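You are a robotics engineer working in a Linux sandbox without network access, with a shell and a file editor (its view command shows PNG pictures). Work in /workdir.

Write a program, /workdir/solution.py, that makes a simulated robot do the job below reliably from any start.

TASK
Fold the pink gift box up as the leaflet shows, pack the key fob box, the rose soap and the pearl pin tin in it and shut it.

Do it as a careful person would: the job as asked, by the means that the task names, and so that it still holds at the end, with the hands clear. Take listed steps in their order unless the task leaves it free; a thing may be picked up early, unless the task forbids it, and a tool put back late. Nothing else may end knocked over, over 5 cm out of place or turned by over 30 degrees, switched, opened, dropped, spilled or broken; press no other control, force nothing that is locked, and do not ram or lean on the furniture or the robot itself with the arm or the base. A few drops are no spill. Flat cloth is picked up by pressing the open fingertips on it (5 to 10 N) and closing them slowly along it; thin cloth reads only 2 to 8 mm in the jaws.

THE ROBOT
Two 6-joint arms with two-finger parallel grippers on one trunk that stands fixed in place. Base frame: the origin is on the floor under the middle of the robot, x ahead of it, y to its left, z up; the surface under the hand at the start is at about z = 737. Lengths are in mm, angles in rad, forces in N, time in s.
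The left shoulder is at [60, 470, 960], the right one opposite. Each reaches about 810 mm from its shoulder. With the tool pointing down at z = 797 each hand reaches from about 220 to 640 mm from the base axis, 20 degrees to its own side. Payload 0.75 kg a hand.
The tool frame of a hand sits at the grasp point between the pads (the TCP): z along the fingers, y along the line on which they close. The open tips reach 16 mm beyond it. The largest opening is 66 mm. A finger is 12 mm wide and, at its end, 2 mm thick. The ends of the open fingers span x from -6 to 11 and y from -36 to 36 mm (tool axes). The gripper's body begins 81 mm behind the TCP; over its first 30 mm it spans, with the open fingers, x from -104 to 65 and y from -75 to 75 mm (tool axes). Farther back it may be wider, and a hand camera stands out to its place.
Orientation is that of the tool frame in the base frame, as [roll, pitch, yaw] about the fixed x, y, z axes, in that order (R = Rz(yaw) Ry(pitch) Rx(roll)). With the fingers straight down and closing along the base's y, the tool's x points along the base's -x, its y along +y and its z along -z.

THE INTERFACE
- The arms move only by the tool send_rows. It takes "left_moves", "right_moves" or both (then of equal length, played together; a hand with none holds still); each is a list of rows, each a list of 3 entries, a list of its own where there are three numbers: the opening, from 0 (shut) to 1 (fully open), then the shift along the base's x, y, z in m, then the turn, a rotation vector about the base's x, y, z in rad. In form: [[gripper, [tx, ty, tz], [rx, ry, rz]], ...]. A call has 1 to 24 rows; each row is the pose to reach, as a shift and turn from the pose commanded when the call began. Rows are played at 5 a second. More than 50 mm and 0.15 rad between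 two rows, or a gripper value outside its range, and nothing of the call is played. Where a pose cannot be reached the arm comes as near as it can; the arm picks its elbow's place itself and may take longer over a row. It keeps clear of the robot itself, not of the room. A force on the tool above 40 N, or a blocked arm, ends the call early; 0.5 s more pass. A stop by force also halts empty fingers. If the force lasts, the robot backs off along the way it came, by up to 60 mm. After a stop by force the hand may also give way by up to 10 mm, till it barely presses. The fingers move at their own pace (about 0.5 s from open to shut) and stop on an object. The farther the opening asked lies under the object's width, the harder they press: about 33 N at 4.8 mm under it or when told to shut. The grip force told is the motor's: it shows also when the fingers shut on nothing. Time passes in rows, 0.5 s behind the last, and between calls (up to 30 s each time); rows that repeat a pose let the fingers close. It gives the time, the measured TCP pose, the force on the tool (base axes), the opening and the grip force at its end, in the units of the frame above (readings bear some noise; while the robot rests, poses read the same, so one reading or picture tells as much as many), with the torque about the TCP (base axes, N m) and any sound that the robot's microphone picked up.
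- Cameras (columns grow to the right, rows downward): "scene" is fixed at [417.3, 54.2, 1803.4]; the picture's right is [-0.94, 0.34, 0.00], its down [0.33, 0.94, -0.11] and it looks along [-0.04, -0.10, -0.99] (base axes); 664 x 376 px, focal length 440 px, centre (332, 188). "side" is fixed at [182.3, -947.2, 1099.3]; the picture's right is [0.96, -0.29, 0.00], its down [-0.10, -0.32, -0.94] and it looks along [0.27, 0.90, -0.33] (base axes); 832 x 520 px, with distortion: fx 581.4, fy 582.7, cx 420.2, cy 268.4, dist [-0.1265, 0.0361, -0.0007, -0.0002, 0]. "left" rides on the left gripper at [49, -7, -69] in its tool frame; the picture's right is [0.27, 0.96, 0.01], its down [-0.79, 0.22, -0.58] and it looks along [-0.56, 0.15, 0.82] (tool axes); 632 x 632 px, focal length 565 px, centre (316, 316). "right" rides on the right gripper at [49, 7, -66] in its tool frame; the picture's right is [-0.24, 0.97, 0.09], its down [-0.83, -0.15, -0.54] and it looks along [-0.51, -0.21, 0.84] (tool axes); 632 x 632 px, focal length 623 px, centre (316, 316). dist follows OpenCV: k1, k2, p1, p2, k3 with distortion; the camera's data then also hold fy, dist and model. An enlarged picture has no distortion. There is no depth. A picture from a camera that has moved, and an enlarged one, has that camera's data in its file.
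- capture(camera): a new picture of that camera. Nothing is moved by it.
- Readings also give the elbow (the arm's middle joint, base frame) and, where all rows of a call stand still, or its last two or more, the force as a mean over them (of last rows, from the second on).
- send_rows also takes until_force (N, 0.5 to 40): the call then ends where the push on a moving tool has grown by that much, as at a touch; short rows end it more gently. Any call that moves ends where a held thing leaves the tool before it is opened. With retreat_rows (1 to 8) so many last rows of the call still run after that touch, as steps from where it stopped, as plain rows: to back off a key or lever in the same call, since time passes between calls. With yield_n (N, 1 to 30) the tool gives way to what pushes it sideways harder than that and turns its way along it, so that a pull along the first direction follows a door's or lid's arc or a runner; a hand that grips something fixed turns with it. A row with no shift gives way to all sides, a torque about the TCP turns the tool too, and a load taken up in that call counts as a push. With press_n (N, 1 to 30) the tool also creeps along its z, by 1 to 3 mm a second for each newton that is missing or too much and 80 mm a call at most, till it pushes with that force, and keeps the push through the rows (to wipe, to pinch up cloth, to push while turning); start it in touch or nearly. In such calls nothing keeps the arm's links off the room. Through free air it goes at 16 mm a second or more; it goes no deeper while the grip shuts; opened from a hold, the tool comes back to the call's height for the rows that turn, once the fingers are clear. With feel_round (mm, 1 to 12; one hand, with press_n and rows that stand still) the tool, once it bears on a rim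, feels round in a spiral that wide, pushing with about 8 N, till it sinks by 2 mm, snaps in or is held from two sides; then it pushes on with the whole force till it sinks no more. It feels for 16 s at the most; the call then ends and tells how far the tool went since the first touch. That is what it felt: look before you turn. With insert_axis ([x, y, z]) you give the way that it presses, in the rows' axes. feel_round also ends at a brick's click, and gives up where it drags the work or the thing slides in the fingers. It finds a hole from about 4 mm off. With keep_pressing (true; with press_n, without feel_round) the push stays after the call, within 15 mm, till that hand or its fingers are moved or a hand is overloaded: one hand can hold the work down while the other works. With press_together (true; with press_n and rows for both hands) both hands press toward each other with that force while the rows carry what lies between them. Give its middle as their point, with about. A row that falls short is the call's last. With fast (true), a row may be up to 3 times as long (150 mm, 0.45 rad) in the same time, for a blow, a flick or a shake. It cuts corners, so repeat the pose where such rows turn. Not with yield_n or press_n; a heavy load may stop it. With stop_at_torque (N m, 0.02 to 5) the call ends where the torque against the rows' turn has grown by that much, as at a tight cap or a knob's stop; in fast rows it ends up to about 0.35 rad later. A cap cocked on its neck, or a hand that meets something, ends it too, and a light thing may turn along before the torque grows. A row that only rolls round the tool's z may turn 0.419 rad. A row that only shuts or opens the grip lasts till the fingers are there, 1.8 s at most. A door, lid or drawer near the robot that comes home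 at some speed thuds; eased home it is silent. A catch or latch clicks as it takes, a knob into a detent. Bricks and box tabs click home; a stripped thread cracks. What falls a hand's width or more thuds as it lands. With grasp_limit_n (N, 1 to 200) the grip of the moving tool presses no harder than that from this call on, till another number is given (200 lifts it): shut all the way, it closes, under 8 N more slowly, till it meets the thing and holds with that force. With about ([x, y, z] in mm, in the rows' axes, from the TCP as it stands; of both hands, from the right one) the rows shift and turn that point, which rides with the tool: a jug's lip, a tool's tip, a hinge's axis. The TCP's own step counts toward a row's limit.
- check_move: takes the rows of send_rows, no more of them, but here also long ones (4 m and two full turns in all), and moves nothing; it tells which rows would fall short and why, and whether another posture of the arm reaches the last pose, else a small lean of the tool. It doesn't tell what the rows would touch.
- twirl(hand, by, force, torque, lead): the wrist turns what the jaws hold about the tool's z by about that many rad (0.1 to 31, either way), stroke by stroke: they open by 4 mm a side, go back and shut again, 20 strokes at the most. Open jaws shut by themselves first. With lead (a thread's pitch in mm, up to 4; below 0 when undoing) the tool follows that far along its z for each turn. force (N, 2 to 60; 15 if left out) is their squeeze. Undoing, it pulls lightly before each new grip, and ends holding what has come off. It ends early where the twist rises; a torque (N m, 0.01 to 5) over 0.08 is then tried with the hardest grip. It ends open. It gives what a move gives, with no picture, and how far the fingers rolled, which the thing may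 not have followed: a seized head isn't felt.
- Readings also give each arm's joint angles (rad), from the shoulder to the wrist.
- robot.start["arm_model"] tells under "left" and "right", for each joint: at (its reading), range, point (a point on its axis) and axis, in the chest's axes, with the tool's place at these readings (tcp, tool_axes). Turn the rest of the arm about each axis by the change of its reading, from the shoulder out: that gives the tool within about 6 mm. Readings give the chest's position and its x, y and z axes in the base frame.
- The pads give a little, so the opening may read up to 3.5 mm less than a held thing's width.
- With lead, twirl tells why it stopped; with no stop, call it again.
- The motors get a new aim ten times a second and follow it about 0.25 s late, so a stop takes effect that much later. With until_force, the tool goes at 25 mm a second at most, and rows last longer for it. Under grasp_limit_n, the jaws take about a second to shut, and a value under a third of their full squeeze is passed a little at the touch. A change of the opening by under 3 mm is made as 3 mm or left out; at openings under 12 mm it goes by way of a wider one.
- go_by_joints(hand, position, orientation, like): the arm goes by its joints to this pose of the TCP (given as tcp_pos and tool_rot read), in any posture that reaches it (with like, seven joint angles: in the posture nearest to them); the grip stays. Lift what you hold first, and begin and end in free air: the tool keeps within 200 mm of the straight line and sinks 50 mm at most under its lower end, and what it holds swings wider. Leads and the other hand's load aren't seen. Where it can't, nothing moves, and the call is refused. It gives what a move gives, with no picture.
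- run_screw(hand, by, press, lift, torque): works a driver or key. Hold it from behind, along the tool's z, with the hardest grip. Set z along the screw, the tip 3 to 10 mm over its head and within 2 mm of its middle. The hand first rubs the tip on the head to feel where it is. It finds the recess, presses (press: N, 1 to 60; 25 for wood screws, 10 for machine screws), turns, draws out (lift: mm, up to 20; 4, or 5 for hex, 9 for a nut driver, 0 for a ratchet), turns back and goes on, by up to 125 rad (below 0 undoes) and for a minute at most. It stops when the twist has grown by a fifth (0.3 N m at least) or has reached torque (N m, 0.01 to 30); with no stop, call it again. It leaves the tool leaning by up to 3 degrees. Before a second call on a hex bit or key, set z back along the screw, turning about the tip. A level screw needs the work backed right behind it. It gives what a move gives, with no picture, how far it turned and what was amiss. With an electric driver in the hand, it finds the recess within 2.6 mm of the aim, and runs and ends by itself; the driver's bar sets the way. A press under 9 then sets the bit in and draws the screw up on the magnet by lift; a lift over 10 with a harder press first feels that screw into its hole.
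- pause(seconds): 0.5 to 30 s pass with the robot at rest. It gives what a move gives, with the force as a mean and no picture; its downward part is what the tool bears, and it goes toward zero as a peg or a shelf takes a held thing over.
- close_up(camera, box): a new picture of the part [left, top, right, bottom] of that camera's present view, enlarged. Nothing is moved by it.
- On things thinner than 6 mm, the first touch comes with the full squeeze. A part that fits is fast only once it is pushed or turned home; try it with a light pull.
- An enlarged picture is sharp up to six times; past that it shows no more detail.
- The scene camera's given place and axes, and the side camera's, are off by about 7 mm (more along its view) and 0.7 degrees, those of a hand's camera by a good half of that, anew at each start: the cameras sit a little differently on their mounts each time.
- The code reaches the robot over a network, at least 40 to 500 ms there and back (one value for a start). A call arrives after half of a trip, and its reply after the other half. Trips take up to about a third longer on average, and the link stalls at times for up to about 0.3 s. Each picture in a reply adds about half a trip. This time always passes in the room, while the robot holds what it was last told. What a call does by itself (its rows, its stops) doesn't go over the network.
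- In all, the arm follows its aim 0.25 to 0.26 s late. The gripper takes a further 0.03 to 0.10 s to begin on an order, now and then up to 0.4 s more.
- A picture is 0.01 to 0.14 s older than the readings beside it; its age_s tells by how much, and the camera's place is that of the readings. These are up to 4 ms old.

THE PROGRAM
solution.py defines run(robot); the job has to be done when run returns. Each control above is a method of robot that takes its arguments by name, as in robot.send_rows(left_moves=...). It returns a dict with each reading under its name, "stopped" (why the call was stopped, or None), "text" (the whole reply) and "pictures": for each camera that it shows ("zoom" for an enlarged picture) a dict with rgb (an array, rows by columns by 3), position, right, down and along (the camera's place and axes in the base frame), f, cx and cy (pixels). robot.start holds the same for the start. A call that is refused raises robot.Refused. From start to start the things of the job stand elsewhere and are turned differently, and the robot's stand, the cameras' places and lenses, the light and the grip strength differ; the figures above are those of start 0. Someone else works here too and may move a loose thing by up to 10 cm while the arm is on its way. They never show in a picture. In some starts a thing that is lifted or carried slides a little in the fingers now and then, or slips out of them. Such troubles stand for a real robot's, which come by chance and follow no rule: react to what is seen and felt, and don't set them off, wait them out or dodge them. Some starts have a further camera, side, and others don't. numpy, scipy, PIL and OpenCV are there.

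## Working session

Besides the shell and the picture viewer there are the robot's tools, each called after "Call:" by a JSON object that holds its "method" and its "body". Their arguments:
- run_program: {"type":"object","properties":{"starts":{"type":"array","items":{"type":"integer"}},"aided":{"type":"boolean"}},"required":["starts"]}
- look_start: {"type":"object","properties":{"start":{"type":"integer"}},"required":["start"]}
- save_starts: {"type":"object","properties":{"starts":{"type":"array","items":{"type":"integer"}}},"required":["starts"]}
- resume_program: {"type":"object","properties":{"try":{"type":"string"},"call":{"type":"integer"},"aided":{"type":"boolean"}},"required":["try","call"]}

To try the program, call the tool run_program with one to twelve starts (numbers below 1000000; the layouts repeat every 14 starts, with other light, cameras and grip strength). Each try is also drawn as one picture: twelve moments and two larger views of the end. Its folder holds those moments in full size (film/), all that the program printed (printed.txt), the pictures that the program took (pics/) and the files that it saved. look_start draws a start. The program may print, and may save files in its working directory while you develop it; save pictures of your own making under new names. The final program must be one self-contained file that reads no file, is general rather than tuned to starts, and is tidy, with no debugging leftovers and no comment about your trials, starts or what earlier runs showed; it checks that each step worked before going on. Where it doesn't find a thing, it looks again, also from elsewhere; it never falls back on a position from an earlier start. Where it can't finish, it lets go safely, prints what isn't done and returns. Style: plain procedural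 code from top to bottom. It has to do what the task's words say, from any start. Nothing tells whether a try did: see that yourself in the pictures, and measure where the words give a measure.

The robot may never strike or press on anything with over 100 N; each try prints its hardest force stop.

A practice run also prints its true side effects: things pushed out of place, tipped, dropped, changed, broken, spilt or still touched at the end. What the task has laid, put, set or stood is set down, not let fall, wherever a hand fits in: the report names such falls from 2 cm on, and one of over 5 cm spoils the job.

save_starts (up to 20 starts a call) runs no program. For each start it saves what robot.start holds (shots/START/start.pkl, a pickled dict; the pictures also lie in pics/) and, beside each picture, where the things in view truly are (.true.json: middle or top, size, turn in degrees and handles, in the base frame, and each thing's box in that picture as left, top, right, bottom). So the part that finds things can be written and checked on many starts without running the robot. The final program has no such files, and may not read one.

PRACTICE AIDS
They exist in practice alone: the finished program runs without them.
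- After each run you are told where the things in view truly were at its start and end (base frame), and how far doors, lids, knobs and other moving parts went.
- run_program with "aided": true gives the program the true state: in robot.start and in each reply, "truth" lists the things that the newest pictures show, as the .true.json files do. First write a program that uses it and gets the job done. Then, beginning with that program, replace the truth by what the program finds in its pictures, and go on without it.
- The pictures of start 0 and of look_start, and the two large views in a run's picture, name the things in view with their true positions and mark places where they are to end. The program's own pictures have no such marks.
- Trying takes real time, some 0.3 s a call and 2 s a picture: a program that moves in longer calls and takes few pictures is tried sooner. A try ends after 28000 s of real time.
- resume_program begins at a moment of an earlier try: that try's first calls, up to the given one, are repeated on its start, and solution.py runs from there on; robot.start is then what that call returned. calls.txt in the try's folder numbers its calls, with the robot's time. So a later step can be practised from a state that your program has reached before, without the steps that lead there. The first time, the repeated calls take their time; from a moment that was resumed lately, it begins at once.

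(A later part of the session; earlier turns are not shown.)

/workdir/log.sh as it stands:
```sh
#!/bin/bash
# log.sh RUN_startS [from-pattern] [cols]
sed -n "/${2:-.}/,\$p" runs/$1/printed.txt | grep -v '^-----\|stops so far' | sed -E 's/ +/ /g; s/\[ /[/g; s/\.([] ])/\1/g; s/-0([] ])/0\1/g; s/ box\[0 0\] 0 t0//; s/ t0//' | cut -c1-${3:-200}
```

```bash
cd /workdir; grep "SAVED\|Could not" runs/082_*/printed.txt | grep -v "cal\|slid\|lifted\|sides\|ears\|front" ; ./log.sh 082_start7 "SAVED tin" 200
```

```text
runs/082_start0/printed.txt:Could not shut the lid: the flap or a wing has stayed outside
runs/082_start3/printed.txt:Could not shut the lid: the flap or a wing has stayed outside
runs/082_start3/printed.txt:Could not shut the lid: stopped in row 4 (right hand): the force on the tool passed its limit at 54 N (the readings are from after the stop); the commanded pose is now the measured one
runs/082_start3/printed.txt:Could not shut the lid: stopped in row 4 (right hand): the force on the tool passed its limit at 54 N (the readings are from after the stop); the commanded pose is now the measured one
runs/082_start3/printed.txt:Could not shut the lid: stopped in row 3 (right hand): the force on the tool passed its limit at 53 N (the readings are from after the stop); the commanded pose is now the measured one
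runs/082_start7/printed.txt:Could not shut the lid: the flap or a wing has stayed outside
runs/082_start7/printed.txt:Could not shut the lid: the flap or a wing has stayed outside
runs/082_start7/printed.txt:Could not shut the lid: the lid does not swing over the tray
runs/082_start7/printed.txt:Could not shut the lid: stopped in row 14 (right hand): the force on the tool passed its limit at 40 N (the readings are from after the stop); the commanded pose is now the measured one
runs/082_start8/printed.txt:Could not shut the lid: the flap or a wing has stayed outside
runs/082_start8/printed.txt:Could not shut the lid: stopped in row 4 (right hand): the force on the tool passed its limit at 51 N (the readings are from after the stop); the commanded pose is now the measured one
runs/082_start8/printed.txt:Could not shut the lid: stopped in row 3 (right hand): the force on the tool passed its limit at 50 N (the readings are from after the stop); the commanded pose is now the measured one
runs/082_start8/printed.txt:Could not shut the lid: stopped in row 5 (right hand): the force on the tool passed its limit at 49 N (the readings are from after the stop); the commanded pose is now the measured one
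SAVED tin call 527
[528] LOOK [358 9 178] moved [0 1 0] err [2 1 0] bw 33(~27) lid 8(~12) flap 53(56)
[536] over Lbe=90 Rbe=90 bw=90 lid=59 box[0 -4] 1 | r [-4.7 66.2 61.2] e[-4.7 1.7 0.3] F[0 6 3] | l [-2.8 -88.5 29 ] e[-2.8 -3.5 -3 ] F[2 -6 1]
[539] LOOK [354 21 178] moved [-4 12 0] err [1 2 0] lid 59(58)
[540] above box[1 2] 0 | r [-2.2 72.5 61.2] e[2.3 -4.1 0.3] F[-1 1 2] | l [2.2 -87.4 120.2] e[2.2 0.4 -1.5] F[1 -1 2]
[542] folded lid=63 flap=87 box[2 2] -1 | r [2.4 70.9 60.7] e[6.9 -5.7 -0.2] F[-1 -3 2] | l [-1.3 -73.4 92.2] e[-1.3 -4.2 1 ] F[4 -4 2]
[543] folded bw=85 lid=69 flap=92 box[0 3] 0 | r [0.7 75 59.4] e[5.2 -1.5 -1.5] F[-2 -2 1] | l [-2.8 -64.7 89.7] e[-2.8 -1.8 0.5] F[3 -5 2]
[544] folded box[-3 7] 1 | r [-2.5 78.2 58.6] e[2 1.7 -2.3] F[1 1 1] | l [-2.4 -61.2 89.4] e[-2.4 -1.3 0.7] F[4 -5 2]
[545] folded box[-3 8] 1 | r [-3.7 78.4 58.7] e[0.8 1.9 -2.1] F[1 2 0] | l [-1.2 -60.6 89 ] e[-1.2 -0.7 0.3] F[2 -5 2]
[546] tucked lid=75 flap=78 box[-1 15] 2 | r [-8.5 77.5 60.7] e[-4 2.6 2.3] F[2 2 0] | l [4.2 -63.6 76.5] e[4.2 1 1.5] F[-2 -1 3]
[547] tucked bw=89 flap=81 box[-1 15] 2 | r [-10.2 75.4 61.3] e[-5.7 2.6 6 ] F[4 5 2] | l [3.1 -67.1 63.4] e[3.1 2.4 2.3] F[1 -3 8]
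[549] released lid=69 flap=56 box[-1 15] 2 | r [-9.6 74.4 61.9] e[-5.1 1.6 6.6] F[4 4 2] | l [0.1 -149.1 133.1] e[0.1 0.9 3.1] F[-4 2 -2]
[550] LOOK [357 9 180] moved [3 -12 2] err [3 3 0] flap 57(56) Rw 85(87) Lw 83(87)
[550] FAILED box[3 3] 0 | l [-1.3 -161.4 133.1] e[0.1 0.9 3.1] F[-4 2 -2] | r [-3.9 62.2 61.9] e[-5 1.8 6.6] F[4 4 2]
[('shut_lid', 1652), ('require', 20)]
Could not shut the lid: the flap or a wing has stayed outside
[561] LOOK [357 11 181] moved [-1 3 1] err [2 1 0] bw 18(~65) lid 77(~51) flap 84(~56)
[568] over lid=67 box[-2 -2] 0 | r [-0.4 65.3 61 ] e[-0.4 0.8 0.1] F[3 3 3] | l [-1.1 -86 29.7] e[-1.1 -1 -2.3] F[2 -2 -1]
[571] LOOK [357 22 184] moved [0 11 3] err [-1 9 3] lid 59(66)
[572] above box[-1 9] -3 | r [3.9 75.1 61 ] e[-0.2 0 0.1] F[4 5 2] | l [3.1 -78.7 103.6] e[3.1 -2.6 -3.3] F[2 -1 1]
[574] folded bw=86 lid=70 flap=72 box[-1 9] -3 | r [4.3 74 60.7] e[0.3 -1.1 -0.2] F[1 3 1] | l [-2.6 -69.7 92.3] e[-2.6 -0.5 1.2] F[5 -5 2]
[575] folded flap=83 box[-1 9] -3 | r [4.3 74 60.8] e[0.2 -1.1 -0.1] F[0 2 2] | l [-2.6 -64.3 89 ] e[-2.6 -1.4 -0.1] F[4 -6 1]
[576] folded flap=88 box[-1 9] -3 | r [4.3 74.3 60.6] e[0.2 -0.8 -0.3] F[1 1 3] | l [-2.5 -61.7 87.4] e[-2.5 -1.8 -1.3] F[3 -6 2]
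[577] folded box[-1 9] -3 | r [4.2 74.3 60.5] e[0.2 -0.8 -0.4] F[-1 0 2] | l [-1.9 -61.4 87.7] e[-1.9 -1.4 -1 ] F[1 -3 0]
[578] tucked lid=75 flap=85 box[1 13] -3 | r [4.7 75.6 58.7] e[0.7 2.2 0.2] F[4 4 0] | l [-0.5 -61.3 77.8] e[-0.5 3.3 2.8] F[-2 0 4]
[579] tucked bw=90 box[0 12] -3 | r [3.3 74.3 58.9] e[-0.6 3 3.7] F[5 7 7] | l [-1 -67.9 63.9] e[-1 1.6 2.8] F[0 -3 3]
[581] released flap=56 box[0 12] -3 | r [3.7 74 57.6] e[-0.2 2.7 2.4] F[3 5 4] | l [-2.4 -148.1 133 ] e[-2.4 1.9 3 ] F[-4 4 -3]
[582] LOOK [360 12 181] moved [3 -10 -3] err [1 2 0] flap 56(56) Rw 86(87) Lw 83(87)
[582] FAILED box[1 2] 0 | l [6.5 -158.3 133 ] e[-2.5 1.8 3 ] F[-4 3 -3] | r [2.7 63.8 57.6] e[-0.3 2.6 2.4] F[3 5 4]
[('shut_lid', 1652), ('require', 20)]
Could not shut the lid: the flap or a wing has stayed outside
[593] LOOK [359 14 181] moved [-1 2 -1] err [1 0 0] bw 49(~64) lid 44(~52) flap 55(~56)
[598] FAILED Lbe=96 Rbe=96 bw=66 lid=57 box[-19 -14] 4 | l [-14.1 -98.6 30.9] e[-14.1 -13.6 -1.1] F[4 -13 7] | r [-27.5 79.2 83.4] e[-27.5 14.7 22.6] F[8 22 26]
[('shut_lid', 1641), ('swing_lid', 1583), ('require', 20)]
Could not shut the lid: the lid does not swing over the tray
[609] LOOK [365 -8 179] moved [7 -22 -1] err [1 2 -1] bw 43(~46) lid 45(~49) flap 55(~56)
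 [614] stopped in row 14 (right hand): the force on the tool passed its limit at 40 N (the readings are from after the stop); the commanded pose is now the measured one
[615] FAILED box[-21 -17] 4 | l [-19.5 -102 30.6] e[-19.5 -17 -1.4] F[3 -10 4] | r [-25.6 77.5 81.3] e[0 0 0] F[2 3 5]
[('shut_lid', 1641), ('swing_lid', 1581), ('push', 241), ('drive', 202)]
Could not shut the lid: stopped in row 14 (right hand): the force on the tool passed its limit at 40 N (the readings are from after the stop); the commanded pose is now the measured one
END ['tin'] fails 4 {'send_rows': 1118, 'capture': 15, 'close_up': 35} 37
 .
```

```bash
cd /workdir; cat src/i_shut.py src/j_run.py; cat log.sh first.sh
```

```text
# ---------------------------------------------------------------- shutting

def leaning(degrees):
    """Axes of fingers that close along the box and lean toward the lid's side by so much."""
    return frame(-way(0, *polar(1, 90 - degrees)), way(1, 0))


def on_lid(back, lid, s):
    return [81.7, 1.5] + polar(52.9, back) + polar(s, back + lid) + polar(2.5, back + lid - 90)


def on_flap(gape, flap, r):
    return [81.7, 54.4] + polar(152.6, 180 - gape) + polar(r, 180 - gape + flap) + polar(2.5, 90 - gape + flap)


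def behind_lid(back, lid, s, lean=42, gap=60):
    """Pose and grip of a hand whose upper finger lies on the lid's outside, s from its crease."""
    return at(0, *on_lid(back, lid, s) + polar(gap / 2, -lean)), leaning(lean), gap / OPENING


def swing_lid(h):
    """Push the lid up by its free end, then near its crease, so that the back wall stands before the lid bends.

    Gives the way points that bring the lid further down."""
    back, lid = S['angle']['back'], S['angle']['lid']
    rise = max(0, 90 - back - lid)
    marks = ((back, lid, 135, 42, 60), (back + 0.6 * rise, lid + 0.4 * rise, 120, 42, 60), (82, min(lid + 12, 42), 33, 42, 60),
             (89, 45, 42, 42, 60), (90, 64, 45, 35, 54))[3 * (back > 75):]
    poses = [behind_lid(*row) for row in [marks[0], *steps(*marks, size=12), (90, 69, 45, 33, 53), (90, 78, 45, 26, 50)]]
    change = easiest(h, [p[:2] for p in poses[::2]])
    path = [to(p, R @ change, grip) for p, R, grip in poses]
    start = path[0][0] + way(0, 55, -12)
    hover(h, start, *path[0][1:3], height=80)
    move(h, start, path[0][0] + way(0, 8, -12))
    push(h, *path[1:-2], speed=90)
    for _ in range(2):
        require(np.linalg.norm(tip_now(h) - aim(h)[0]) < 22, 'the lid does not swing over the tray')
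        together(40, HANDS, left=[to()], right=[to()])
    tr('over', h, OTHER[h])  # DEV
    return path[-2:]


def tuck_flap(front, rear, lower):
    """Fold the flap in past the front wall, and go down with it as the other hand lowers the lid."""
    flap = S['angle']['flap']
    move(front, *[at(0, *on_flap(26, flap, 35)) + z * Z for z in (28, 14)])
    tr('above', rear, front)  # DEV
    push(front, *[at(0, *on_flap(*row)) for row in steps((28, flap, 35), (26, flap + 5, 35), (25, 82, 32))], speed=40)
    for angle in (95, 108, 114, 114):
        together(40, HANDS, **{front: [at(0, *on_flap(24.5, angle, 29))], rear: [to()]})
        tr('folded', rear, front)  # DEV
    for row, point in zip(((19, 110, 29), (13.5, 103, 29)), lower):
        together(25, **{front: [at(0, *on_flap(*row))], rear: [point]})
        tr('tucked', rear, front)  # DEV
        require(tip_now(front)[2] < aim(front)[0][2] + 9, 'the flap does not go down behind the front wall')
    insist(rear, to())
    relax(front)


def gape():
    """How many degrees the lid stands open, as a hand's camera sees it from the box's side."""
    h, target = roles()[0], at(0, 0, 40)
    place, axes = S['mount'][h]
    sight, toward = axes @ unit([0, -0.15, 1]), unit(way(-near_side(), 0.25, -1.1))
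    R = frame(toward, way(near_side(), -0.6)) @ frame(sight, X).T
    hover(h, target - 340 * toward + R @ (TIP - place), R, 1, height=0)
    qs(h, *aim(h))  # DEV
    S['angle'].update(back=88, lid=90, flap=90)
    off_card = fit_box(hand_view(h), LID)
    tr('gape %.3f %s' % (off_card, np.round([S['angle'][k] for k in LID])))  # DEV
    park(h)
    require(off_card < 0.05, 'the box does not look as it should')
    return 180 - S['angle']['back'] - S['angle']['lid']


def press_lid(h):
    """Press the lid's front down till it is flush with the walls."""
    for z in (75, 62, 57, 56, 56):
        insist(h, at(0, -52, z))
    tr('pressed', h, OTHER[h])  # DEV
    relax(h)
    move(h, at(0, -60, 130))


def shut_lid():
    """One hand swings the lid over the tray, the other folds its flap in behind the front wall."""
    front, rear = roles()
    if S['angle']['back'] > 75:
        S['angle'].update(back=80, lid=66, flap=55)
    look(*LID)
    stop = at(0, -85, 32)
    change = easiest(front, [(stop, leaning(-45)), (at(0, -85, 120), leaning(-28)), (at(0, -55, 56), leaning(-10))])
    hover(front, at(0, -130, 32), leaning(-45) @ change, 0, height=60)
    move(front, at(0, -125, 34), at(0, -100, 32), stop)
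    lower = swing_lid(rear)
    relax(front)
    move(front, at(0, -135, 45), to(at(0, -150, 130), leaning(-28) @ change))
    insist(rear, to())
    S['angle'].update(back=89, lid=63)
    look('lid')
    tuck_flap(front, rear, lower)
    move(front, at(0, -92, 72), at(0, -150, 130), speed=100)
    tr('released', rear, front)  # DEV
    S['angle'].update(back=88, lid=79, flap=80)
    look('flap', *WINGS)
    require(not under(70, 'flap') + under(50, *WINGS), 'the flap or a wing has stayed outside')
    move(front, to(at(0, -50, 130), leaning(-15) @ change))
    press_lid(front)
    relax(rear)
    move(rear, aim(rear)[0] + way(0, 30, 70))
    park(rear)
    for _ in range(3):
        if gape() < 4:
            return
        require(S['angle']['back'] + S['angle']['lid'] > 162, 'the lid has sprung open')
        hover(front, at(0, -52, 130), leaning(-15) @ change, 0, height=0)
        press_lid(front)
    raise RuntimeError('the lid stays ajar')




# ---------------------------------------------------------------- the job

def survey():
    """Find the flat box, calibrate on it while it lies still, and find the gifts."""
    park(*HANDS)
    S.update(scene=np.zeros(6), offset={h: np.zeros(6) for h in HANDS}, mount={}, gifts={})
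    pose, view = find_blank(TABLE)
    S['pose'], S['table']['scene'] = pose, table_colour(view['rgb'])
    calibrate(pose, view)
    x, f, n = S.pop('debug'); print(n, np.abs(f).max()); mark_truth()  # DEV
    pose = S['pose']
    look()
    require(np.linalg.norm(S['pose'] - pose) < 6, 'the box has been moved')
    for name in (SOAP, TIN, FOB):
        find_gift(name)


def withdraw():
    """Let go of whatever the hands hold, and take them out of the way."""
    for h in sorted(HANDS, key=lambda h: -tip_now(h)[2]) * 2:
        try:
            take_over(h)
            tip, R = aim(h)
            if tip[2] < TABLE + 280:
                push(h, to(grip=1), to(), to(), to(), tip - 45 * R[:, 2], grasp_limit_n=200)
                move(h, np.r_[aim(h)[0][:2] - 25 * heading(h, tip)[:2], max(tip[2] + 50, TABLE + 110)])
            park(h)
        except (RuntimeError, S['robot'].Refused) as trouble:
            print('Withdrawing the %s hand: %s' % (h, trouble))


def attempt(label, job, *arguments):
    """Do one step of the job, beginning again from a fresh look where it fails. Tells whether it is done."""
    for _ in range(4):
        try:
            job(*arguments)
            return True
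        except (RuntimeError, S['robot'].Refused) as trouble:
            failure(trouble)  # DEV
            print('Could not %s: %s' % (label, trouble))
            withdraw()
    return False


STEPS = [('find the box and the gifts', survey), ('bring the box within reach', slide_blank),
         ('lift the sides', lift_sides), ('square the sides', square_sides), ('fold the ears in', fold_ears),
         ('lock the front wall', lock_front), ('crease the back wall, the wings and the flap', crease_lid),
         *[('pack the ' + name, pack, name) for name in GIFTS], ('shut the lid', shut_lid)]


def run(robot):
    begin(robot)
    for number, step in enumerate(STEPS):
        if not attempt(*step):
            print('Not done: ' + '; '.join(step[0] for step in STEPS[number:]))
            return
    print('The box is folded, packed and shut.')
#!/bin/bash
# log.sh RUN_startS [from-pattern] [cols]
sed -n "/${2:-.}/,\$p" runs/$1/printed.txt | grep -v '^-----\|stops so far' | sed -E 's/ +/ /g; s/\[ /[/g; s/\.([] ])/\1/g; s/-0([] ])/0\1/g; s/ box\[0 0\] 0 t0//; s/ t0//' | cut -c1-${3:-200}
#!/bin/bash
# first.sh RUN before starts... : lines before the first failure
r=$1; n=$2; shift; shift
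for s in "$@"; do echo "== $s"; ./log.sh ${r}_start$s . 170 | grep -v SAVED | grep -m1 -B$n "^Could not" ; done
```

```bash
cd /workdir; ./first.sh 082 15 8 3 0; for s in 9 12; do echo == $s; ./log.sh 082_start$s "SAVED tin" 170; done; ./log.sh 082_start0 "Could not" 170
```

```text
== 8
 packed? pearl pin tin 0.00
[505] LOOK [360 14 179] moved [0 2 0] err [1 1 0] bw 37(~37) lid 2(~1) flap 55(58)
[513] over Lbe=90 Rbe=90 bw=90 lid=60 box[3 -3] -1 | r [-1.5 64.1 62 ] e[-1.5 -0.4 1.2] F[3 6 3] | l [-3.3 -88.3 31.3] e[-3.3 -3.3 -0.7] F[1 -4 1]
[516] LOOK [356 20 178] moved [-4 7 -1] err [-1 0 0] lid 61(59)
[517] above box[-1 0] 0 | r [-5.2 68.6 62.7] e[0.2 -2.6 1.8] F[2 2 2] | l [0.4 -88.8 118.4] e[0.4 -1.6 -1.9] F[2 -2 2]
[519] folded lid=63 flap=90 box[-1 1] -1 | r [-0.8 66.7 61.9] e[4.6 -4.4 1 ] F[0 2 4] | l [-6.3 -73.4 90.5] e[-6.3 -4.2 -0.7] F[4 -5 1]
[520] folded bw=85 lid=69 flap=96 box[-1 1] -1 | r [-3.8 68.3 62 ] e[1.7 -2.9 1.2] F[-1 -1 2] | l [-3.2 -63.9 91.1] e[-3.2 -1 1.9] F[2 -5 3]
[521] folded box[-1 3] -1 | r [-3.7 69.9 61.1] e[1.7 -1.3 0.2] F[-2 -2 2] | l [-3 -61.7 88.4] e[-3 -1.8 -0.3] F[4 -5 1]
[522] folded box[-1 5] 0 | r [-4.5 70.9 60.9] e[1 -0.3 0 ] F[1 0 3] | l [-1.1 -60.5 88.4] e[-1.1 -0.6 -0.3] F[3 -6 1]
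[523] tucked lid=77 flap=82 box[-2 10] 0 | r [-6.2 74.6 55.7] e[-0.8 5.1 -2.7] F[1 2 1] | l [3.3 -63.2 77.9] e[3.3 1.4 2.8] F[-1 -2 4]
[524] tucked bw=90 lid=72 flap=88 box[-3 10] 0 | r [-8.1 71.4 58.7] e[-2.7 4 3.5] F[6 9 10] | l [2.6 -71.1 62.3] e[2.6 -1.6 1.3] F[0 -3 3]
[526] released lid=76 flap=58 box[-3 10] 0 | r [-7.8 71.2 55.9] e[-2.5 3.8 0.7] F[4 3 4] | l [-2 -151.8 132.2] e[-2 -1.8 2.2] F[-5 3 -3]
[527] LOOK [359 12 179] moved [3 -9 1] err [0 2 1] flap 57(58) Rw 89(88) Lw 91(88)
[527] FAILED box[0 2] -1 | l [-1.4 -160.3 132.2] e[-2.1 -1.7 2.2] F[-5 3 -3] | r [-3.5 62.7 55.9] e[-2.4 3.9 0.7] F[4 3 4]
[('shut_lid', 1652), ('require', 20)]
Could not shut the lid: the flap or a wing has stayed outside
== 3
 packed? pearl pin tin 0.00
[468] LOOK [352 9 178] moved [0 0 0] err [1 1 0] bw 26(~27) lid -0(~-2) flap 58(60)
[476] over Lbe=90 Rbe=90 bw=90 lid=68 box[1 0] 1 | r [-1.5 63.3 57.9] e[-1.5 -1.2 -3 ] F[0 1 2] | l [-1.1 -86.5 31 ] e[-1.1 -1.5 -1 ] F[3 -6 3]
[479] LOOK [351 11 179] moved [-1 2 1] err [1 1 -1] lid 70(68)
[480] above box[1 1] 1 | r [0.5 63.9 57.9] e[0.5 -2.7 -3 ] F[-5 -3 -1] | l [0.7 -84 119.8] e[0.7 2.4 1.2] F[-2 1 3]
[482] folded bw=87 lid=73 flap=76 box[1 2] 1 | r [1.8 66.3 57 ] e[1.8 -0.4 -3.9] F[-5 -2 -2] | l [-2.9 -72.6 91.1] e[-2.9 -3.4 0 ] F[4 -6 2]
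[483] folded flap=90 box[1 3] 0 | r [2.1 67.7 57.6] e[2.1 1 -3.3] F[-4 -2 -2] | l [-3.1 -66 89.3] e[-3.1 -3 0.2] F[4 -7 2]
[484] folded flap=97 box[1 3] 0 | r [2.3 68.1 57.8] e[2.4 1.4 -3.1] F[-1 0 -2] | l [-3.2 -62.9 88.9] e[-3.2 -3 0.2] F[3 -8 1]
[485] folded flap=101 box[1 3] 0 | r [1.8 68 58.2] e[1.8 1.4 -2.7] F[-4 -1 -4] | l [-3.4 -61.3 89.2] e[-3.4 -1.4 0.5] F[2 -7 3]
[486] tucked lid=76 box[0 5] 1 | r [0.1 69.1 58.6] e[0.1 4.1 0.2] F[1 3 -4] | l [1.8 -62.7 76.1] e[1.8 1.9 1 ] F[-2 -2 3]
[487] tucked flap=106 box[0 3] 2 t3 | r [-0.8 64.8 65.1] e[-0.7 1.9 9.9] F[4 7 0] | l [5.5 -66.1 61.6] e[5.5 3.4 0.5] F[-2 -1 3]
[489] released lid=66 flap=61 box[1 -3] 1 | r [1.3 60.3 67.1] e[1.3 -2.6 11.9] F[3 5 1] | l [-0.7 -148.9 130.8] e[-0.7 1.1 0.8] F[-6 5 -3]
[490] LOOK [354 14 178] moved [3 3 -1] err [4 0 -1] flap 55(61) Rw 77(87) Lw 74(88)
[490] FAILED box[4 0] 1 | l [3.9 -145.8 130.8] e[-0.7 1 0.8] F[-6 4 -3] | r [2.9 63.4 67.1] e[1.4 -2.6 11.9] F[3 5 1]
[('shut_lid', 1652), ('require', 20)]
Could not shut the lid: the flap or a wing has stayed outside
== 0
[94] LOOK [393 -44 179] moved [0 0 0] err [-1 0 1] Rs -3(~0) Ls -0(~0)
[99] LOOK [393 -44 179] moved [0 0 0] err [0 0 1]
[104] LOOK [387 -21 179] moved [-5 -1 -1] err [-1 0 0]
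[114] rocked 33 38.8/0 Rs=9 box[-1 0] 0 | r [101.2 31.2 16.2] e[2.4 1.2 -0.6] F[7 8 23]
[123] rocked 42 49.6/12 Rs=53 box[-1 -1] 0 | r [101.9 32.5 22.8] e[3.2 2.5 3.6] F[7 13 19]
[130] rocked 25 36.8/0 Rs=68 box[-1 -1] 0 | r [98.9 26.6 13.3] e[7.2 -3.4 0.4] F[9 11 23]
[133] pinch 1.8/33 Rs=90 box[-1 -1] 0 | r [84.9 28 5.1] e[6 -2 1.2] F[5 5 20]
[140] LOOK [388 -20 179] moved [1 2 0] err [0 0 0] Rs 64(~62) Ls 17(~0)
[145] LOOK [389 -21 179] moved [0 -1 0] err [0 0 0]
[150] LOOK [371 -19 181] moved [6 1 1] err [-1 -1 0]
[156] rocked 0 40.6/5 Rs=62 | r [-117.9 48.1 4.9] e[-10.7 3.1 2.1] F[-10 -5 16]
[159] pinch 0.0/0 box[5 2] -2 | r [-85.6 53.8 4.8] e[-5 8.8 0.9] F[3 5 6]
[166] LOOK [368 -21 179] moved [-4 -2 -2] err [1 0 0] Rs 62(~62) Ls 22(~0)
[166] FAILED box[1 0] 0 | l [86 -637.4 310.9] e[-3.4 2.5 -0.8] F[-1 -1 -1] | r [68.7 597.4 310.3] e[2.1 -2.5 -1.4] F[-4 3 2]
[('lift_sides', 1000), ('require', 20)]
Could not lift the sides: a side does not stay up
== 9
SAVED tin call 483
[484] LOOK [358 19 1] moved [-1 -1 0] err [-1 0 0] bw 34(~39) lid 6(~-0) flap 55(59)
[492] over Lbe=90 Rbe=90 top=75 bw=90 lid=60 box[1 -4] 0 | l [2.6 65.1 61.8] e[2.6 0.6 0.9] F[-3 6 4] | r [3.8 -87.8 31.3] e[3.8 -2.8 -0.7] F[-2 -6 2]
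[495] LOOK [355 11 1] moved [-3 -8 0] err [-1 -1 0] lid 61(60)
[496] above box[1 1] 0 | l [1.7 69.1 62.2] e[-1.5 -3.4 1.3] F[-2 4 3] | r [-3.2 -88.7 118.2] e[-3.2 -1.4 -2.4] F[-3 -3 2]
[498] folded flap=94 box[1 1] 1 | l [0.6 68.8 61.6] e[-2.6 -3.7 0.7] F[-2 2 2] | r [3.9 -70.3 92.8] e[3.9 -1.1 1.6] F[-4 -6 2]
[499] folded bw=87 lid=66 flap=99 box[1 1] 1 | l [0.3 71.1 60.6] e[-2.9 -1.4 -0.3] F[-3 4 4] | r [4.5 -64.8 89.2] e[4.5 -1.9 0 ] F[-5 -6 1]
[500] folded flap=104 box[1 1] 1 | l [0.3 71.2 60.6] e[-2.9 -1.3 -0.3] F[-1 2 4] | r [3.1 -62.4 88.6] e[3.1 -2.5 -0.1] F[-2 -6 1]
[501] folded flap=107 box[1 1] 0 | l [2.2 70.7 60.5] e[-1 -1.8 -0.4] F[-1 1 4] | r [0.9 -60.2 88.8] e[0.9 -0.3 0.1] F[-2 -6 1]
[502] tucked lid=74 flap=100 box[1 5] -1 | l [2.8 73.4 57.2] e[-0.4 2.6 -1.3] F[-4 4 2] | r [-3 -61.9 75.2] e[-3 2.7 0.2] F[1 -1 3]
[503] tucked lid=80 flap=93 box[1 6] -1 | l [4.2 71 55.6] e[1 2.3 0.3] F[-4 5 2] | r [-4.5 -66.6 61.7] e[-4.5 2.8 0.7] F[2 1 2]
[505] released box[1 6] -1 | l [4.2 70.9 55.6] e[1 2.2 0.3] F[-5 5 3] | r [3.8 -147.9 132.6] e[3.8 2.1 2.6] F[5 3 -3]
[506] LOOK [356 17 0] moved [0 6 -1] err [0 1 0] flap 78(93) Rw 88(88) Lw 92(87)
[512] pressed lid=93 flap=87 box[0 -1] 0 | r [0.7 -52.8 54.5] e[0.7 -0.8 -1.5] F[-1 -3 3] | l [2 64.8 55.1] e[0.9 2.3 -0.2] F[-4 4 2]
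 q right [81 18 84 -18 72 51] strain 0.00
[518] gape 0.003 [88 99 90] box[-2 1] 1
SAVED shut call 520
END ['shut'] fails 0 {'send_rows': 1035, 'capture': 16, 'close_up': 34} 34
 .
== 12
SAVED tin call 450
[451] LOOK [351 11 179] moved [-1 2 0] err [2 1 0] bw 27(~29) lid 9(~5) flap 50(57)
[459] over Lbe=90 Rbe=90 bw=90 lid=64 box[3 -3] 0 | r [-1.6 64.6 59.6] e[-1.6 0.1 -1.3] F[3 4 3] | l [-2.2 -88.3 29.7] e[-2.2 -3.3 -2.3] F[4 -5 1]
[462] LOOK [350 16 178] moved [-2 6 -1] err [4 2 -1] lid 71(64)
[463] above box[3 2] 1 | r [-0.8 67.2 59.7] e[2.2 -2.9 -1.2] F[2 4 2] | l [-0.2 -89.9 120.6] e[-0.2 -1.5 -2.5] F[3 -3 2]
[465] folded bw=88 lid=68 flap=86 box[2 3] 0 | r [0.7 65.6 61.1] e[3.7 -4.5 0.2] F[-1 0 0] | l [-2.1 -72 90.4] e[-2.1 -2.8 -0.8] F[5 -5 3]
[466] folded flap=97 box[1 4] 1 | r [-1.5 67.5 60.5] e[1.5 -2.7 -0.4] F[-2 -1 2] | l [-3.8 -64.1 88.3] e[-3.8 -1.2 -0.9] F[4 -6 1]
[467] folded bw=85 lid=72 box[1 5] 1 | r [-1.7 69.1 59.8] e[1.3 -1 -1 ] F[-2 -2 2] | l [-0.8 -62.3 88 ] e[-0.8 -2.3 -0.7] F[3 -5 1]
[468] folded box[1 6] 1 | r [-1.7 70.3 59.3] e[1.3 0.2 -1.6] F[-3 -3 0] | l [0.2 -60.5 88.8] e[0.2 -0.6 0.1] F[5 -5 0]
[469] tucked lid=75 flap=93 box[1 9] 1 | r [-1.8 72.5 57.7] e[1.2 4 -0.7] F[2 3 0] | l [2 -61.9 78.1] e[2 2.7 3.1] F[-2 0 4]
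[470] tucked bw=88 box[-1 9] 2 | r [-5.9 71 58.6] e[-3 4.6 3.3] F[4 7 0] | l [2.2 -65.7 62.2] e[2.2 3.8 1.2] F[-2 -1 2]
[472] released box[-1 7] 2 | r [-4.5 69.5 58.8] e[-1.5 3.2 3.5] F[4 6 1] | l [-1.1 -149.3 131 ] e[-1.1 0.7 1 ] F[-5 3 -2]
[473] LOOK [352 11 179] moved [2 -5 2] err [2 1 -1] flap 79(94) Rw 88(88) Lw 77(88)
[479] pressed lid=94 flap=86 box[2 1] 1 | l [0.7 -53.9 53.5] e[0.7 -1.9 -2.5] F[2 -4 2] | r [0.2 64 58.6] e[-1 2.9 3.3] F[5 4 1]
 q left [78 18 84 -13 79 46] strain 0.00
[485] gape 0.001 [88 96 89] Rw=88 box[2 0] 0
SAVED shut call 487
END ['shut'] fails 0 {'send_rows': 978, 'capture': 11, 'close_up': 28} 31
 .
Could not lift the sides: a side does not stay up
[173] LOOK [367 -21 179] moved [-1 0 0] err [0 0 0] Rs 63(~62) Ls 19(~0)
[178] LOOK [367 -21 179] moved [0 0 0] err [0 0 0]
[187] rocked 25 37.2/0 Ls=6 | r [-94.1 45.3 12.5] e[7.9 0.3 -4.1] F[1 -1 19]
[196] rocked 42 48.8/13 Ls=50 box[2 0] -1 | r [-103.1 48.8 22.2] e[-7.1 3.8 3.3] F[-4 0 16]
[205] rocked 42 38.4/11 Ls=72 box[4 1] -2 | r [-97.3 48.5 22.9] e[-4.6 3.5 6.1] F[-2 0 14]
[208] pinch 1.8/33 Ls=90 box[5 1] -2 | r [-81.2 49.4 5.4] e[-3.9 4.4 1.5] F[2 3 5]
[215] LOOK [364 -22 178] moved [-3 0 -1] err [0 1 0] Rs 63(~62) Ls 64(~64)
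SAVED lifted call 215
[216] LOOK [364 -22 178] moved [0 0 0] err [0 0 0] Rs 63(~62) Ls 64(~64) Rfe 1(~0) Lfe 2(~1) Rbe 0(~0) Lbe 2(~1)
[221] LOOK [364 -22 178] moved [0 0 0] err [0 0 0]
[234] pressed 154 Ls=63 Rs=157 Rfe=-56 Rbe=-56 box[-1 0] 0 | r [42.6 22.8 22.9] e[-1.6 -2.2 0.8] F[4 -2 20]
[248] pressed 153 Ls=158 Rs=90 Lfe=-57 Rfe=-30 Lbe=-57 Rbe=-30 | r [-45.5 23.1 22.7] e[-3.7 -1.9 6.6] F[-9 -2 25]
[253] LOOK [364 -23 178] moved [0 -1 0] err [-1 0 0] Rs 92(~90) Ls 92(~91) Rfe -30(~-30) Lfe -34(~-33) Rbe -32(~-30) Lbe -35(~-33)
SAVED sides call 253
[254] LOOK [364 -23 178] moved [0 0 0] err [0 1 0] Rs 92(~90) Ls 92(~91) Rfe -31(~-30) Lfe -34(~-33) Rbe -33(~-30) Lbe -34(~-33)
[259] LOOK [364 -23 178] moved [0 -1 0] err [-1 0 0]
[264] LOOK [371 -8 179] moved [6 -3 -1] err [-1 0 0]
[270] twisted 2.0/32 Ls=91 Rs=88 Lfe=-33 Rfe=157 Lbe=-33 box[-1 1] 0 | l [71.7 -43.2 35.3] e[-3.7 0.9 0.3] F[-4 5 -1]
[277] twisted 2.4/33 Ls=94 Rs=91 Lfe=156 Rfe=86 box[2 0] 1 | l [-66.1 -42.7 33.1] e[9.3 1.4 -1.9] F[8 -7 0]
[283] LOOK [370 -8 179] moved [-1 0 0] err [0 1 0] Rs 93(~91) Ls 92(~92) Rfe 85(~86) Lfe 85(~85) Rbe -32(~-30) Lbe -34(~-33)
[288] LOOK [370 -8 179] moved [0 0 0] err [0 0 0]
[294] twisted 2.2/33 Ls=92 Rs=87 Lfe=85 Rbe=155 box[-1 1] 0 | r [71 46.7 34.1] e[-4.4 2.7 -0.9] F[-5 -9 -2]
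[301] twisted 2.6/33 Rs=89 Lbe=156 Rbe=85 fw=-2 top=2 box[2 2] -1 t1 | r [-69.2 46.7 33.9] e[6.2 2.7 -1.1] F[8 9 2]
[307] LOOK [368 -10 178] moved [-1 -2 -1] err [-1 0 0] Rs 93(~89) Ls 93(~92) Rfe 84(~86) Lfe 85(~85) Rbe 82(~85) Lbe 85(~85)
SAVED ears call 307
[308] LOOK [368 -10 178] moved [0 0 0] err [-1 0 0] fw -0(~-0) in -4(~0)
[313] LOOK [368 -11 178] moved [0 -1 0] err [-1 0 0]
[323] rocked 42 52.0/12 Rfe=112 Lbe=85 fw=0 top=6 in=43 box[-1 1] 0 | l [1.8 -154.3 22.6] e[1.8 -2.9 1.9] F[11 -13 22]
[332] rocked 42 41.8/11 Rfe=104 top=3 in=63 box[-3 3] -1 | l [-1 -153.9 22.3] e[-1 -8.3 3.2] F[10 -14 19]
[335] pinch 1.8/33 Rfe=86 in=90 box[-3 3] -1 | l [-1.3 -139.4 4.5] e[-1.3 -4.4 0.2] F[3 -5 21]
[338] lifted fw=49 top=13 in=41 box[-5 3] -1 t1 | l [-3.3 -115.7 52.7] e[-3.3 -9.1 -4.1] F[4 -9 2]
[341] LOOK [372 -13 177] moved [4 -2 -1] err [-1 0 0] fw 22(~21) in 50(~53)
[353] rolled 20.6/2[9 -6.7 -17.2] Ls=90 Lfe=90 Rfe=90 fw=90 top=26 in=133 | l [-11.9 -72.7 23.2] e[3.1 3.3 0.7] F[4 -2 4]
[355] pinched 8.0/33 top=58 in=121 | l [-12 -78.1 20.4] e[3 0.2 0.4] F[-3 5 14]
[359] LOOK [373 -13 177] moved [0 0 0] err [1 1 0]
[362] press 8.6/9 box[0 1] 0 | r [68.5 -76.3 60.8] e[-0.5 -1 5.3] F[2 6 8] | l [-12 -78.1 19.9] e[2.6 0 -0.1] F[3 -1 5]
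[363] press 8.6/9 box[0 1] 0 | r [68.3 -76.8 60.6] e[-0.7 -1.2 5.1] F[3 9 9] | l [-12.2 -78.7 20 ] e[2.4 -0.6 0 ] F[3 -2 6]
[364] press 8.8/10 top=61 in=119 box[0 0] -1 t2 | r [67.3 -79.3 60.8] e[-1.7 -3.1 5.3] F[4 11 14] | l [-13 -79.5 19.8] e[1.5 -1.3 -0.2] F[4 -4 6]
[365] press 9.6/9 box[0 0] -1 t4 | r [67.3 -81.3 60.9] e[-1.7 -4.4 5.4] F[2 4 15] | l [-13.3 -80.2 19.8] e[1.2 -2 -0.2] F[6 -7 8]
[366] press 9.4/8 box[0 0] -1 t4 | r [67.2 -81.4 61 ] e[-1.8 -3.7 5.5] F[1 2 16] | l [-13.3 -80.2 19.8] e[1.2 -2 -0.2] F[6 -5 7]
[368] press 9.0/7 top=64 in=116 box[0 -1] -1 t1 | r [67.5 -79.2 60.5] e[-1.5 -1.5 5 ] F[-2 -1 19] | l [-13.3 -80.3 19 ] e[1.2 -2.1 -1 ] F[3 -3 4]
[370] press 9.0/7 top=68 in=112 box[0 -1] -1 | r [67.6 -78.7 60.1] e[-1.4 -0.9 4.6] F[-1 -1 19] | l [-13.2 -80.4 18.5] e[1.3 -2.2 -1.5] F[4 -3 3]
[372] press 9.0/6 top=79 in=101 box[-1 -2] 0 | r [67.6 -77.8 58.7] e[-1.4 0.1 3.2] F[0 3 21] | l [-13 -80.8 17.2] e[1.5 -2.6 -2.8] F[3 -3 1]
 [373] heard: click, click
[373] press 9.0/7 box[-1 -2] 0 | r [67.6 -78.2 58.7] e[-1.4 0 4.4] F[1 9 23] | l [-13 -81 17] e[1.6 -2.9 -3 ] F[4 -5 2]
[373] click 2 9.0/7 box[-1 -2] 0 | r [67.6 -78.2 58.7] e[-1.4 0 4.4] F[1 9 23]
SAVED front call 377
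[378] LOOK [374 -11 177] moved [2 2 0] err [0 0 0] bw -1(-0) lid -0(0)
[385] LOOK [362 44 181] moved [2 4 1] err [0 0 0]
[392] pinch 1.8/33 bw=-2 lid=10 flap=-3 box[0 -1] 1 | r [-2.1 268.1 135.7] e[-2.1 4 1.6] F[-1 0 2]
[396] up lid=17 box[0 -1] 1 | r [2.6 48.1 229.6] e[2.6 -1.5 -0.2] F[3 4 -1]
[400] LOOK [363 45 182] moved [1 2 1] err [1 1 0] bw 38(36) lid 8(8)
[407] LOOK [354 -15 179] moved [2 3 -1] err [0 -1 0]
[414] twisted 6.4/33 bw=35 lid=6 Rw=154 flap=-19 box[1 -3] -1 | r [53.1 206.5 120.6] e[4 -3.3 -0.9] F[2 5 4]
[421] LOOK [353 -12 179] moved [-1 4 -1] err [0 1 1] bw 37(37) lid 6(5) Rw 91(~89)
[429] twisted 8.0/33 lid=-1 Lw=151 Rw=89 flap=-15 box[0 1] -1 t2 | r [-54.1 219.9 116.1] e[-5 6.2 -1.3] F[-3 -5 -1]
[435] LOOK [353 -12 179] moved [0 0 0] err [0 0 1] bw 36(37) lid 6(4) Lw 90(~87)
[438] pinch 1.8/34 bw=37 lid=6 Lw=87 flap=0 box[0 0] -1 | r [0.7 255.9 145.3] e[0.7 1.9 -1.3] F[1 3 3]
[440] flap 1.8/33 lid=9 flap=108 box[0 0] -1 | r [0.6 243.6 118.9] e[0.6 1.5 -0.6] F[2 6 1]
[444] LOOK [353 -12 179] moved [0 0 0] err [-1 0 1] bw 37(37) lid 9(6) flap 58(~60)
[451] LOOK [362 10 180] moved [6 -2 0] err [0 -2 0]
SAVED lid call 453
[454] LOOK [362 10 180] moved [0 0 0] err [0 -1 0]
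 packed? key fob box 1.00
 no key fob box score 0.00
 no key fob box score 0.24
 key fob box score 0.82 at [300 291] fit [3 1]
 carry key fob box left [300 291] [395 8] tilt 0 strain 0.63
 key fob box score 0.84 at [302 293] fit [8 2] moved [2 1.5] 0
[471] held 45.0/12 top=76 in=103 bw=35 lid=6 flap=60 box[0 -1] 0 | l [61 -285.4 1.4] e[2.9 -2.2 -2.6] F[2 0 2]
[474] down 45.0/12 box[0 -1] 0 | l [-30.5 2.1 4.9] e[2.5 0.1 -1.1] F[-2 2 2]
[478] LOOK [362 10 180] moved [0 0 0] err [0 -1 0]
 packed? key fob box 0.00
SAVED fob call 479
[480] LOOK [362 10 180] moved [0 0 0] err [0 -1 0]
 packed? rose soap 1.00
 rose soap score 1.01 at [415 250] fit [7 6]
 carry rose soap left [415 250] [325 34] tilt 0 strain 0.01
 rose soap score 0.84 at [416 248] fit [11 6] moved [1.5 -1.4] 0
[489] held 49.0/12 box[0 -1] 0 | l [-54.4 -239.2 4.4] e[1.2 -1.3 0.4] F[-1 0 4]
[492] down 49.0/14 box[0 -1] 0 | l [38 -26.3 7.3] e[1 -2.3 1.3] F[1 -1 3]
[496] LOOK [362 12 180] moved [0 2 0] err [0 -2 0]
 packed? rose soap 0.01
SAVED soap call 497
[498] LOOK [362 12 180] moved [0 0 0] err [1 -3 0]
 packed? pearl pin tin 1.00
 pearl pin tin score 0.86 at [497 211] fit [-2 -2]
 carry pearl pin tin left [497 211] [330 -28] tilt 10 strain 0.19
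 pearl pin tin score 0.86 at [498 212] fit [-1 -1] moved [0.6 0.9] 0
[507] held 50.6/13 box[1 -3] 0 | l [-135.9 -202.1 2.5] e[-0.8 -1.7 -2.4] F[2 -2 0]
[510] down 50.6/13 box[1 -3] 0 | l [31.9 36.6 5.2] e[-0.1 -3.4 -1.7] F[-2 2 3]
[514] LOOK [361 12 180] moved [-1 0 0] err [1 -2 0]
 packed? pearl pin tin 0.00
SAVED tin call 515
[516] LOOK [361 15 180] moved [0 3 0] err [1 0 0] bw 33(~35) lid 12(~6) flap 52(60)
[524] over Lbe=90 Rbe=90 bw=90 lid=61 box[-1 -4] 0 | r [-1.1 64.7 61.4] e[-1.1 0.2 0.5] F[2 5 3] | l [-3.3 -87.6 31.4] e[-3.3 -2.6 -0.6] F[3 -4 2]
[527] LOOK [360 23 180] moved [-1 8 0] err [-1 1 0] lid 60(62)
[528] above box[-1 1] 0 | r [0.5 69.3 61.3] e[1.4 -2.9 0.4] F[2 4 2] | l [0 -90.1 119.4] e[0 -2 -2.9] F[0 0 1]
[530] folded lid=64 flap=90 box[0 1] 0 | r [3.1 67.8 61.1] e[4 -4.4 0.2] F[1 3 4] | l [-2.3 -74 88.1] e[-2.3 -4.8 -3.1] F[5 -5 2]
[531] folded bw=87 lid=67 flap=97 box[-1 2] 0 | r [1.4 69 61.5] e[2.3 -3.2 0.6] F[-2 0 3] | l [-1.5 -65.8 87.9] e[-1.5 -2.8 -1.2] F[3 -5 2]
[532] folded lid=71 box[-1 5] 0 | r [-0.1 71.2 60.7] e[0.8 -1 -0.2] F[0 0 2] | l [-2 -60.3 89.5] e[-2 -0.4 0.8] F[5 -6 1]
[533] folded flap=93 box[-2 7] 0 | r [-0.9 72.3 60.1] e[0 0.1 -0.8] F[-1 -1 2] | l [-1.3 -59.7 89.6] e[-1.3 0.2 0.9] F[3 -5 2]
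[534] tucked lid=76 flap=85 box[-1 10] 0 | r [-1 74.6 57.1] e[-0.1 4 -1.3] F[5 6 3] | l [1.6 -63.9 74.8] e[1.6 0.7 -0.2] F[-1 0 2]
[535] tucked bw=90 lid=72 flap=90 box[-1 10] 0 | r [-2.5 71.7 59.5] e[-1.6 3.3 4.3] F[7 10 10] | l [-0.1 -69.9 61.1] e[-0.1 -0.4 0 ] F[-1 -3 4]
[537] released lid=74 flap=60 box[-1 10] 0 | r [-2.3 71.2 58 ] e[-1.4 2.8 2.8] F[2 4 2] | l [-2.8 -150.9 131 ] e[-2.8 -0.9 1 ] F[-4 4 -2]
[538] LOOK [361 15 180] moved [1 -8 0] err [-1 3 0] flap 59(60) Rw 92(89) Lw 86(88)
[538] FAILED box[0 3] 0 | l [-2.4 -158.5 131 ] e[-2.8 -0.9 1 ] F[-4 4 -2] | r [-1.1 63.6 58 ] e[-1.4 2.8 2.8] F[2 4 2]
[('shut_lid', 1652), ('require', 20)]
Could not shut the lid: the flap or a wing has stayed outside
[549] LOOK [360 17 180] moved [-1 2 0] err [-1 1 0] bw 15(~66) lid 81(~52) flap 60(~60)
[556] over lid=63 box[-2 0] 0 | r [-0.8 65.6 60.9] e[-0.8 1.2 0 ] F[4 5 3] | l [-1.4 -84.7 31.5] e[-1.4 0.3 -0.5] F[4 -4 3]
[559] LOOK [362 19 180] moved [2 2 0] err [-1 2 0] lid 67(64)
[560] above box[-1 2] 0 | r [1 67.7 60.2] e[-0.8 0.8 -0.7] F[4 6 3] | l [1.6 -88 119.3] e[1.6 -2.2 1.6] F[0 -1 2]
[562] folded bw=86 lid=70 flap=86 box[-2 1] 0 | r [1.7 65.2 60.9] e[-0.1 -1.7 0 ] F[0 3 2] | l [-3.5 -70.9 88.7] e[-3.5 -1.7 -2.5] F[5 -6 2]
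[563] folded flap=94 box[-2 1] 0 | r [1.6 65.6 60.7] e[-0.1 -1.3 -0.2] F[2 3 2] | l [-2.3 -65.6 89 ] e[-2.3 -2.7 -0.2] F[3 -5 1]
[564] folded flap=101 box[-2 1] 0 | r [1.7 65.8 60.4] e[0 -1.1 -0.4] F[0 2 2] | l [-0.8 -62.3 88.3] e[-0.8 -2.4 -0.4] F[4 -7 2]
[565] folded flap=104 box[-2 1] 0 | r [1.7 65.8 60.4] e[0 -1.1 -0.4] F[-1 0 2] | l [-0.8 -60.6 88.1] e[-0.8 -0.7 -0.6] F[4 -7 2]
[566] tucked lid=75 box[-1 4] 0 | r [2.8 67.9 58.5] e[1 2.7 0 ] F[3 5 2] | l [0.6 -61 76.3] e[0.6 3.5 1.2] F[0 -2 2]
[567] tucked bw=89 lid=78 flap=102 box[-1 4] 0 | r [2.5 66.1 56.3] e[0.7 3 1 ] F[3 6 3] | l [0.6 -66 61.4] e[0.6 3.5 0.4] F[-1 -2 2]
[569] released lid=80 flap=94 box[-1 3] 0 | r [2.7 66.1 55.8] e[0.9 3 0.5] F[4 5 2] | l [-2.9 -149 129.4] e[-2.9 1 -0.6] F[-5 3 -2]
[570] LOOK [362 17 180] moved [0 -3 0] err [-1 1 0] flap 81(94) Rw 93(88) Lw 87(88)
[576] pressed lid=94 flap=86 box[-1 1] 0 | l [2 -51.3 54 ] e[2 0.7 -2 ] F[1 -2 2] | r [3.9 63.2 55.1] e[1.8 2.6 -0.1] F[5 5 1]
 q left [76 16 88 -12 75 52] strain 0.00
[582] gape 0.001 [89 96 90] box[1 0] 0
SAVED shut call 584
END ['shut'] fails 2 {'send_rows': 1124, 'capture': 20, 'close_up': 44} 40
 .
```

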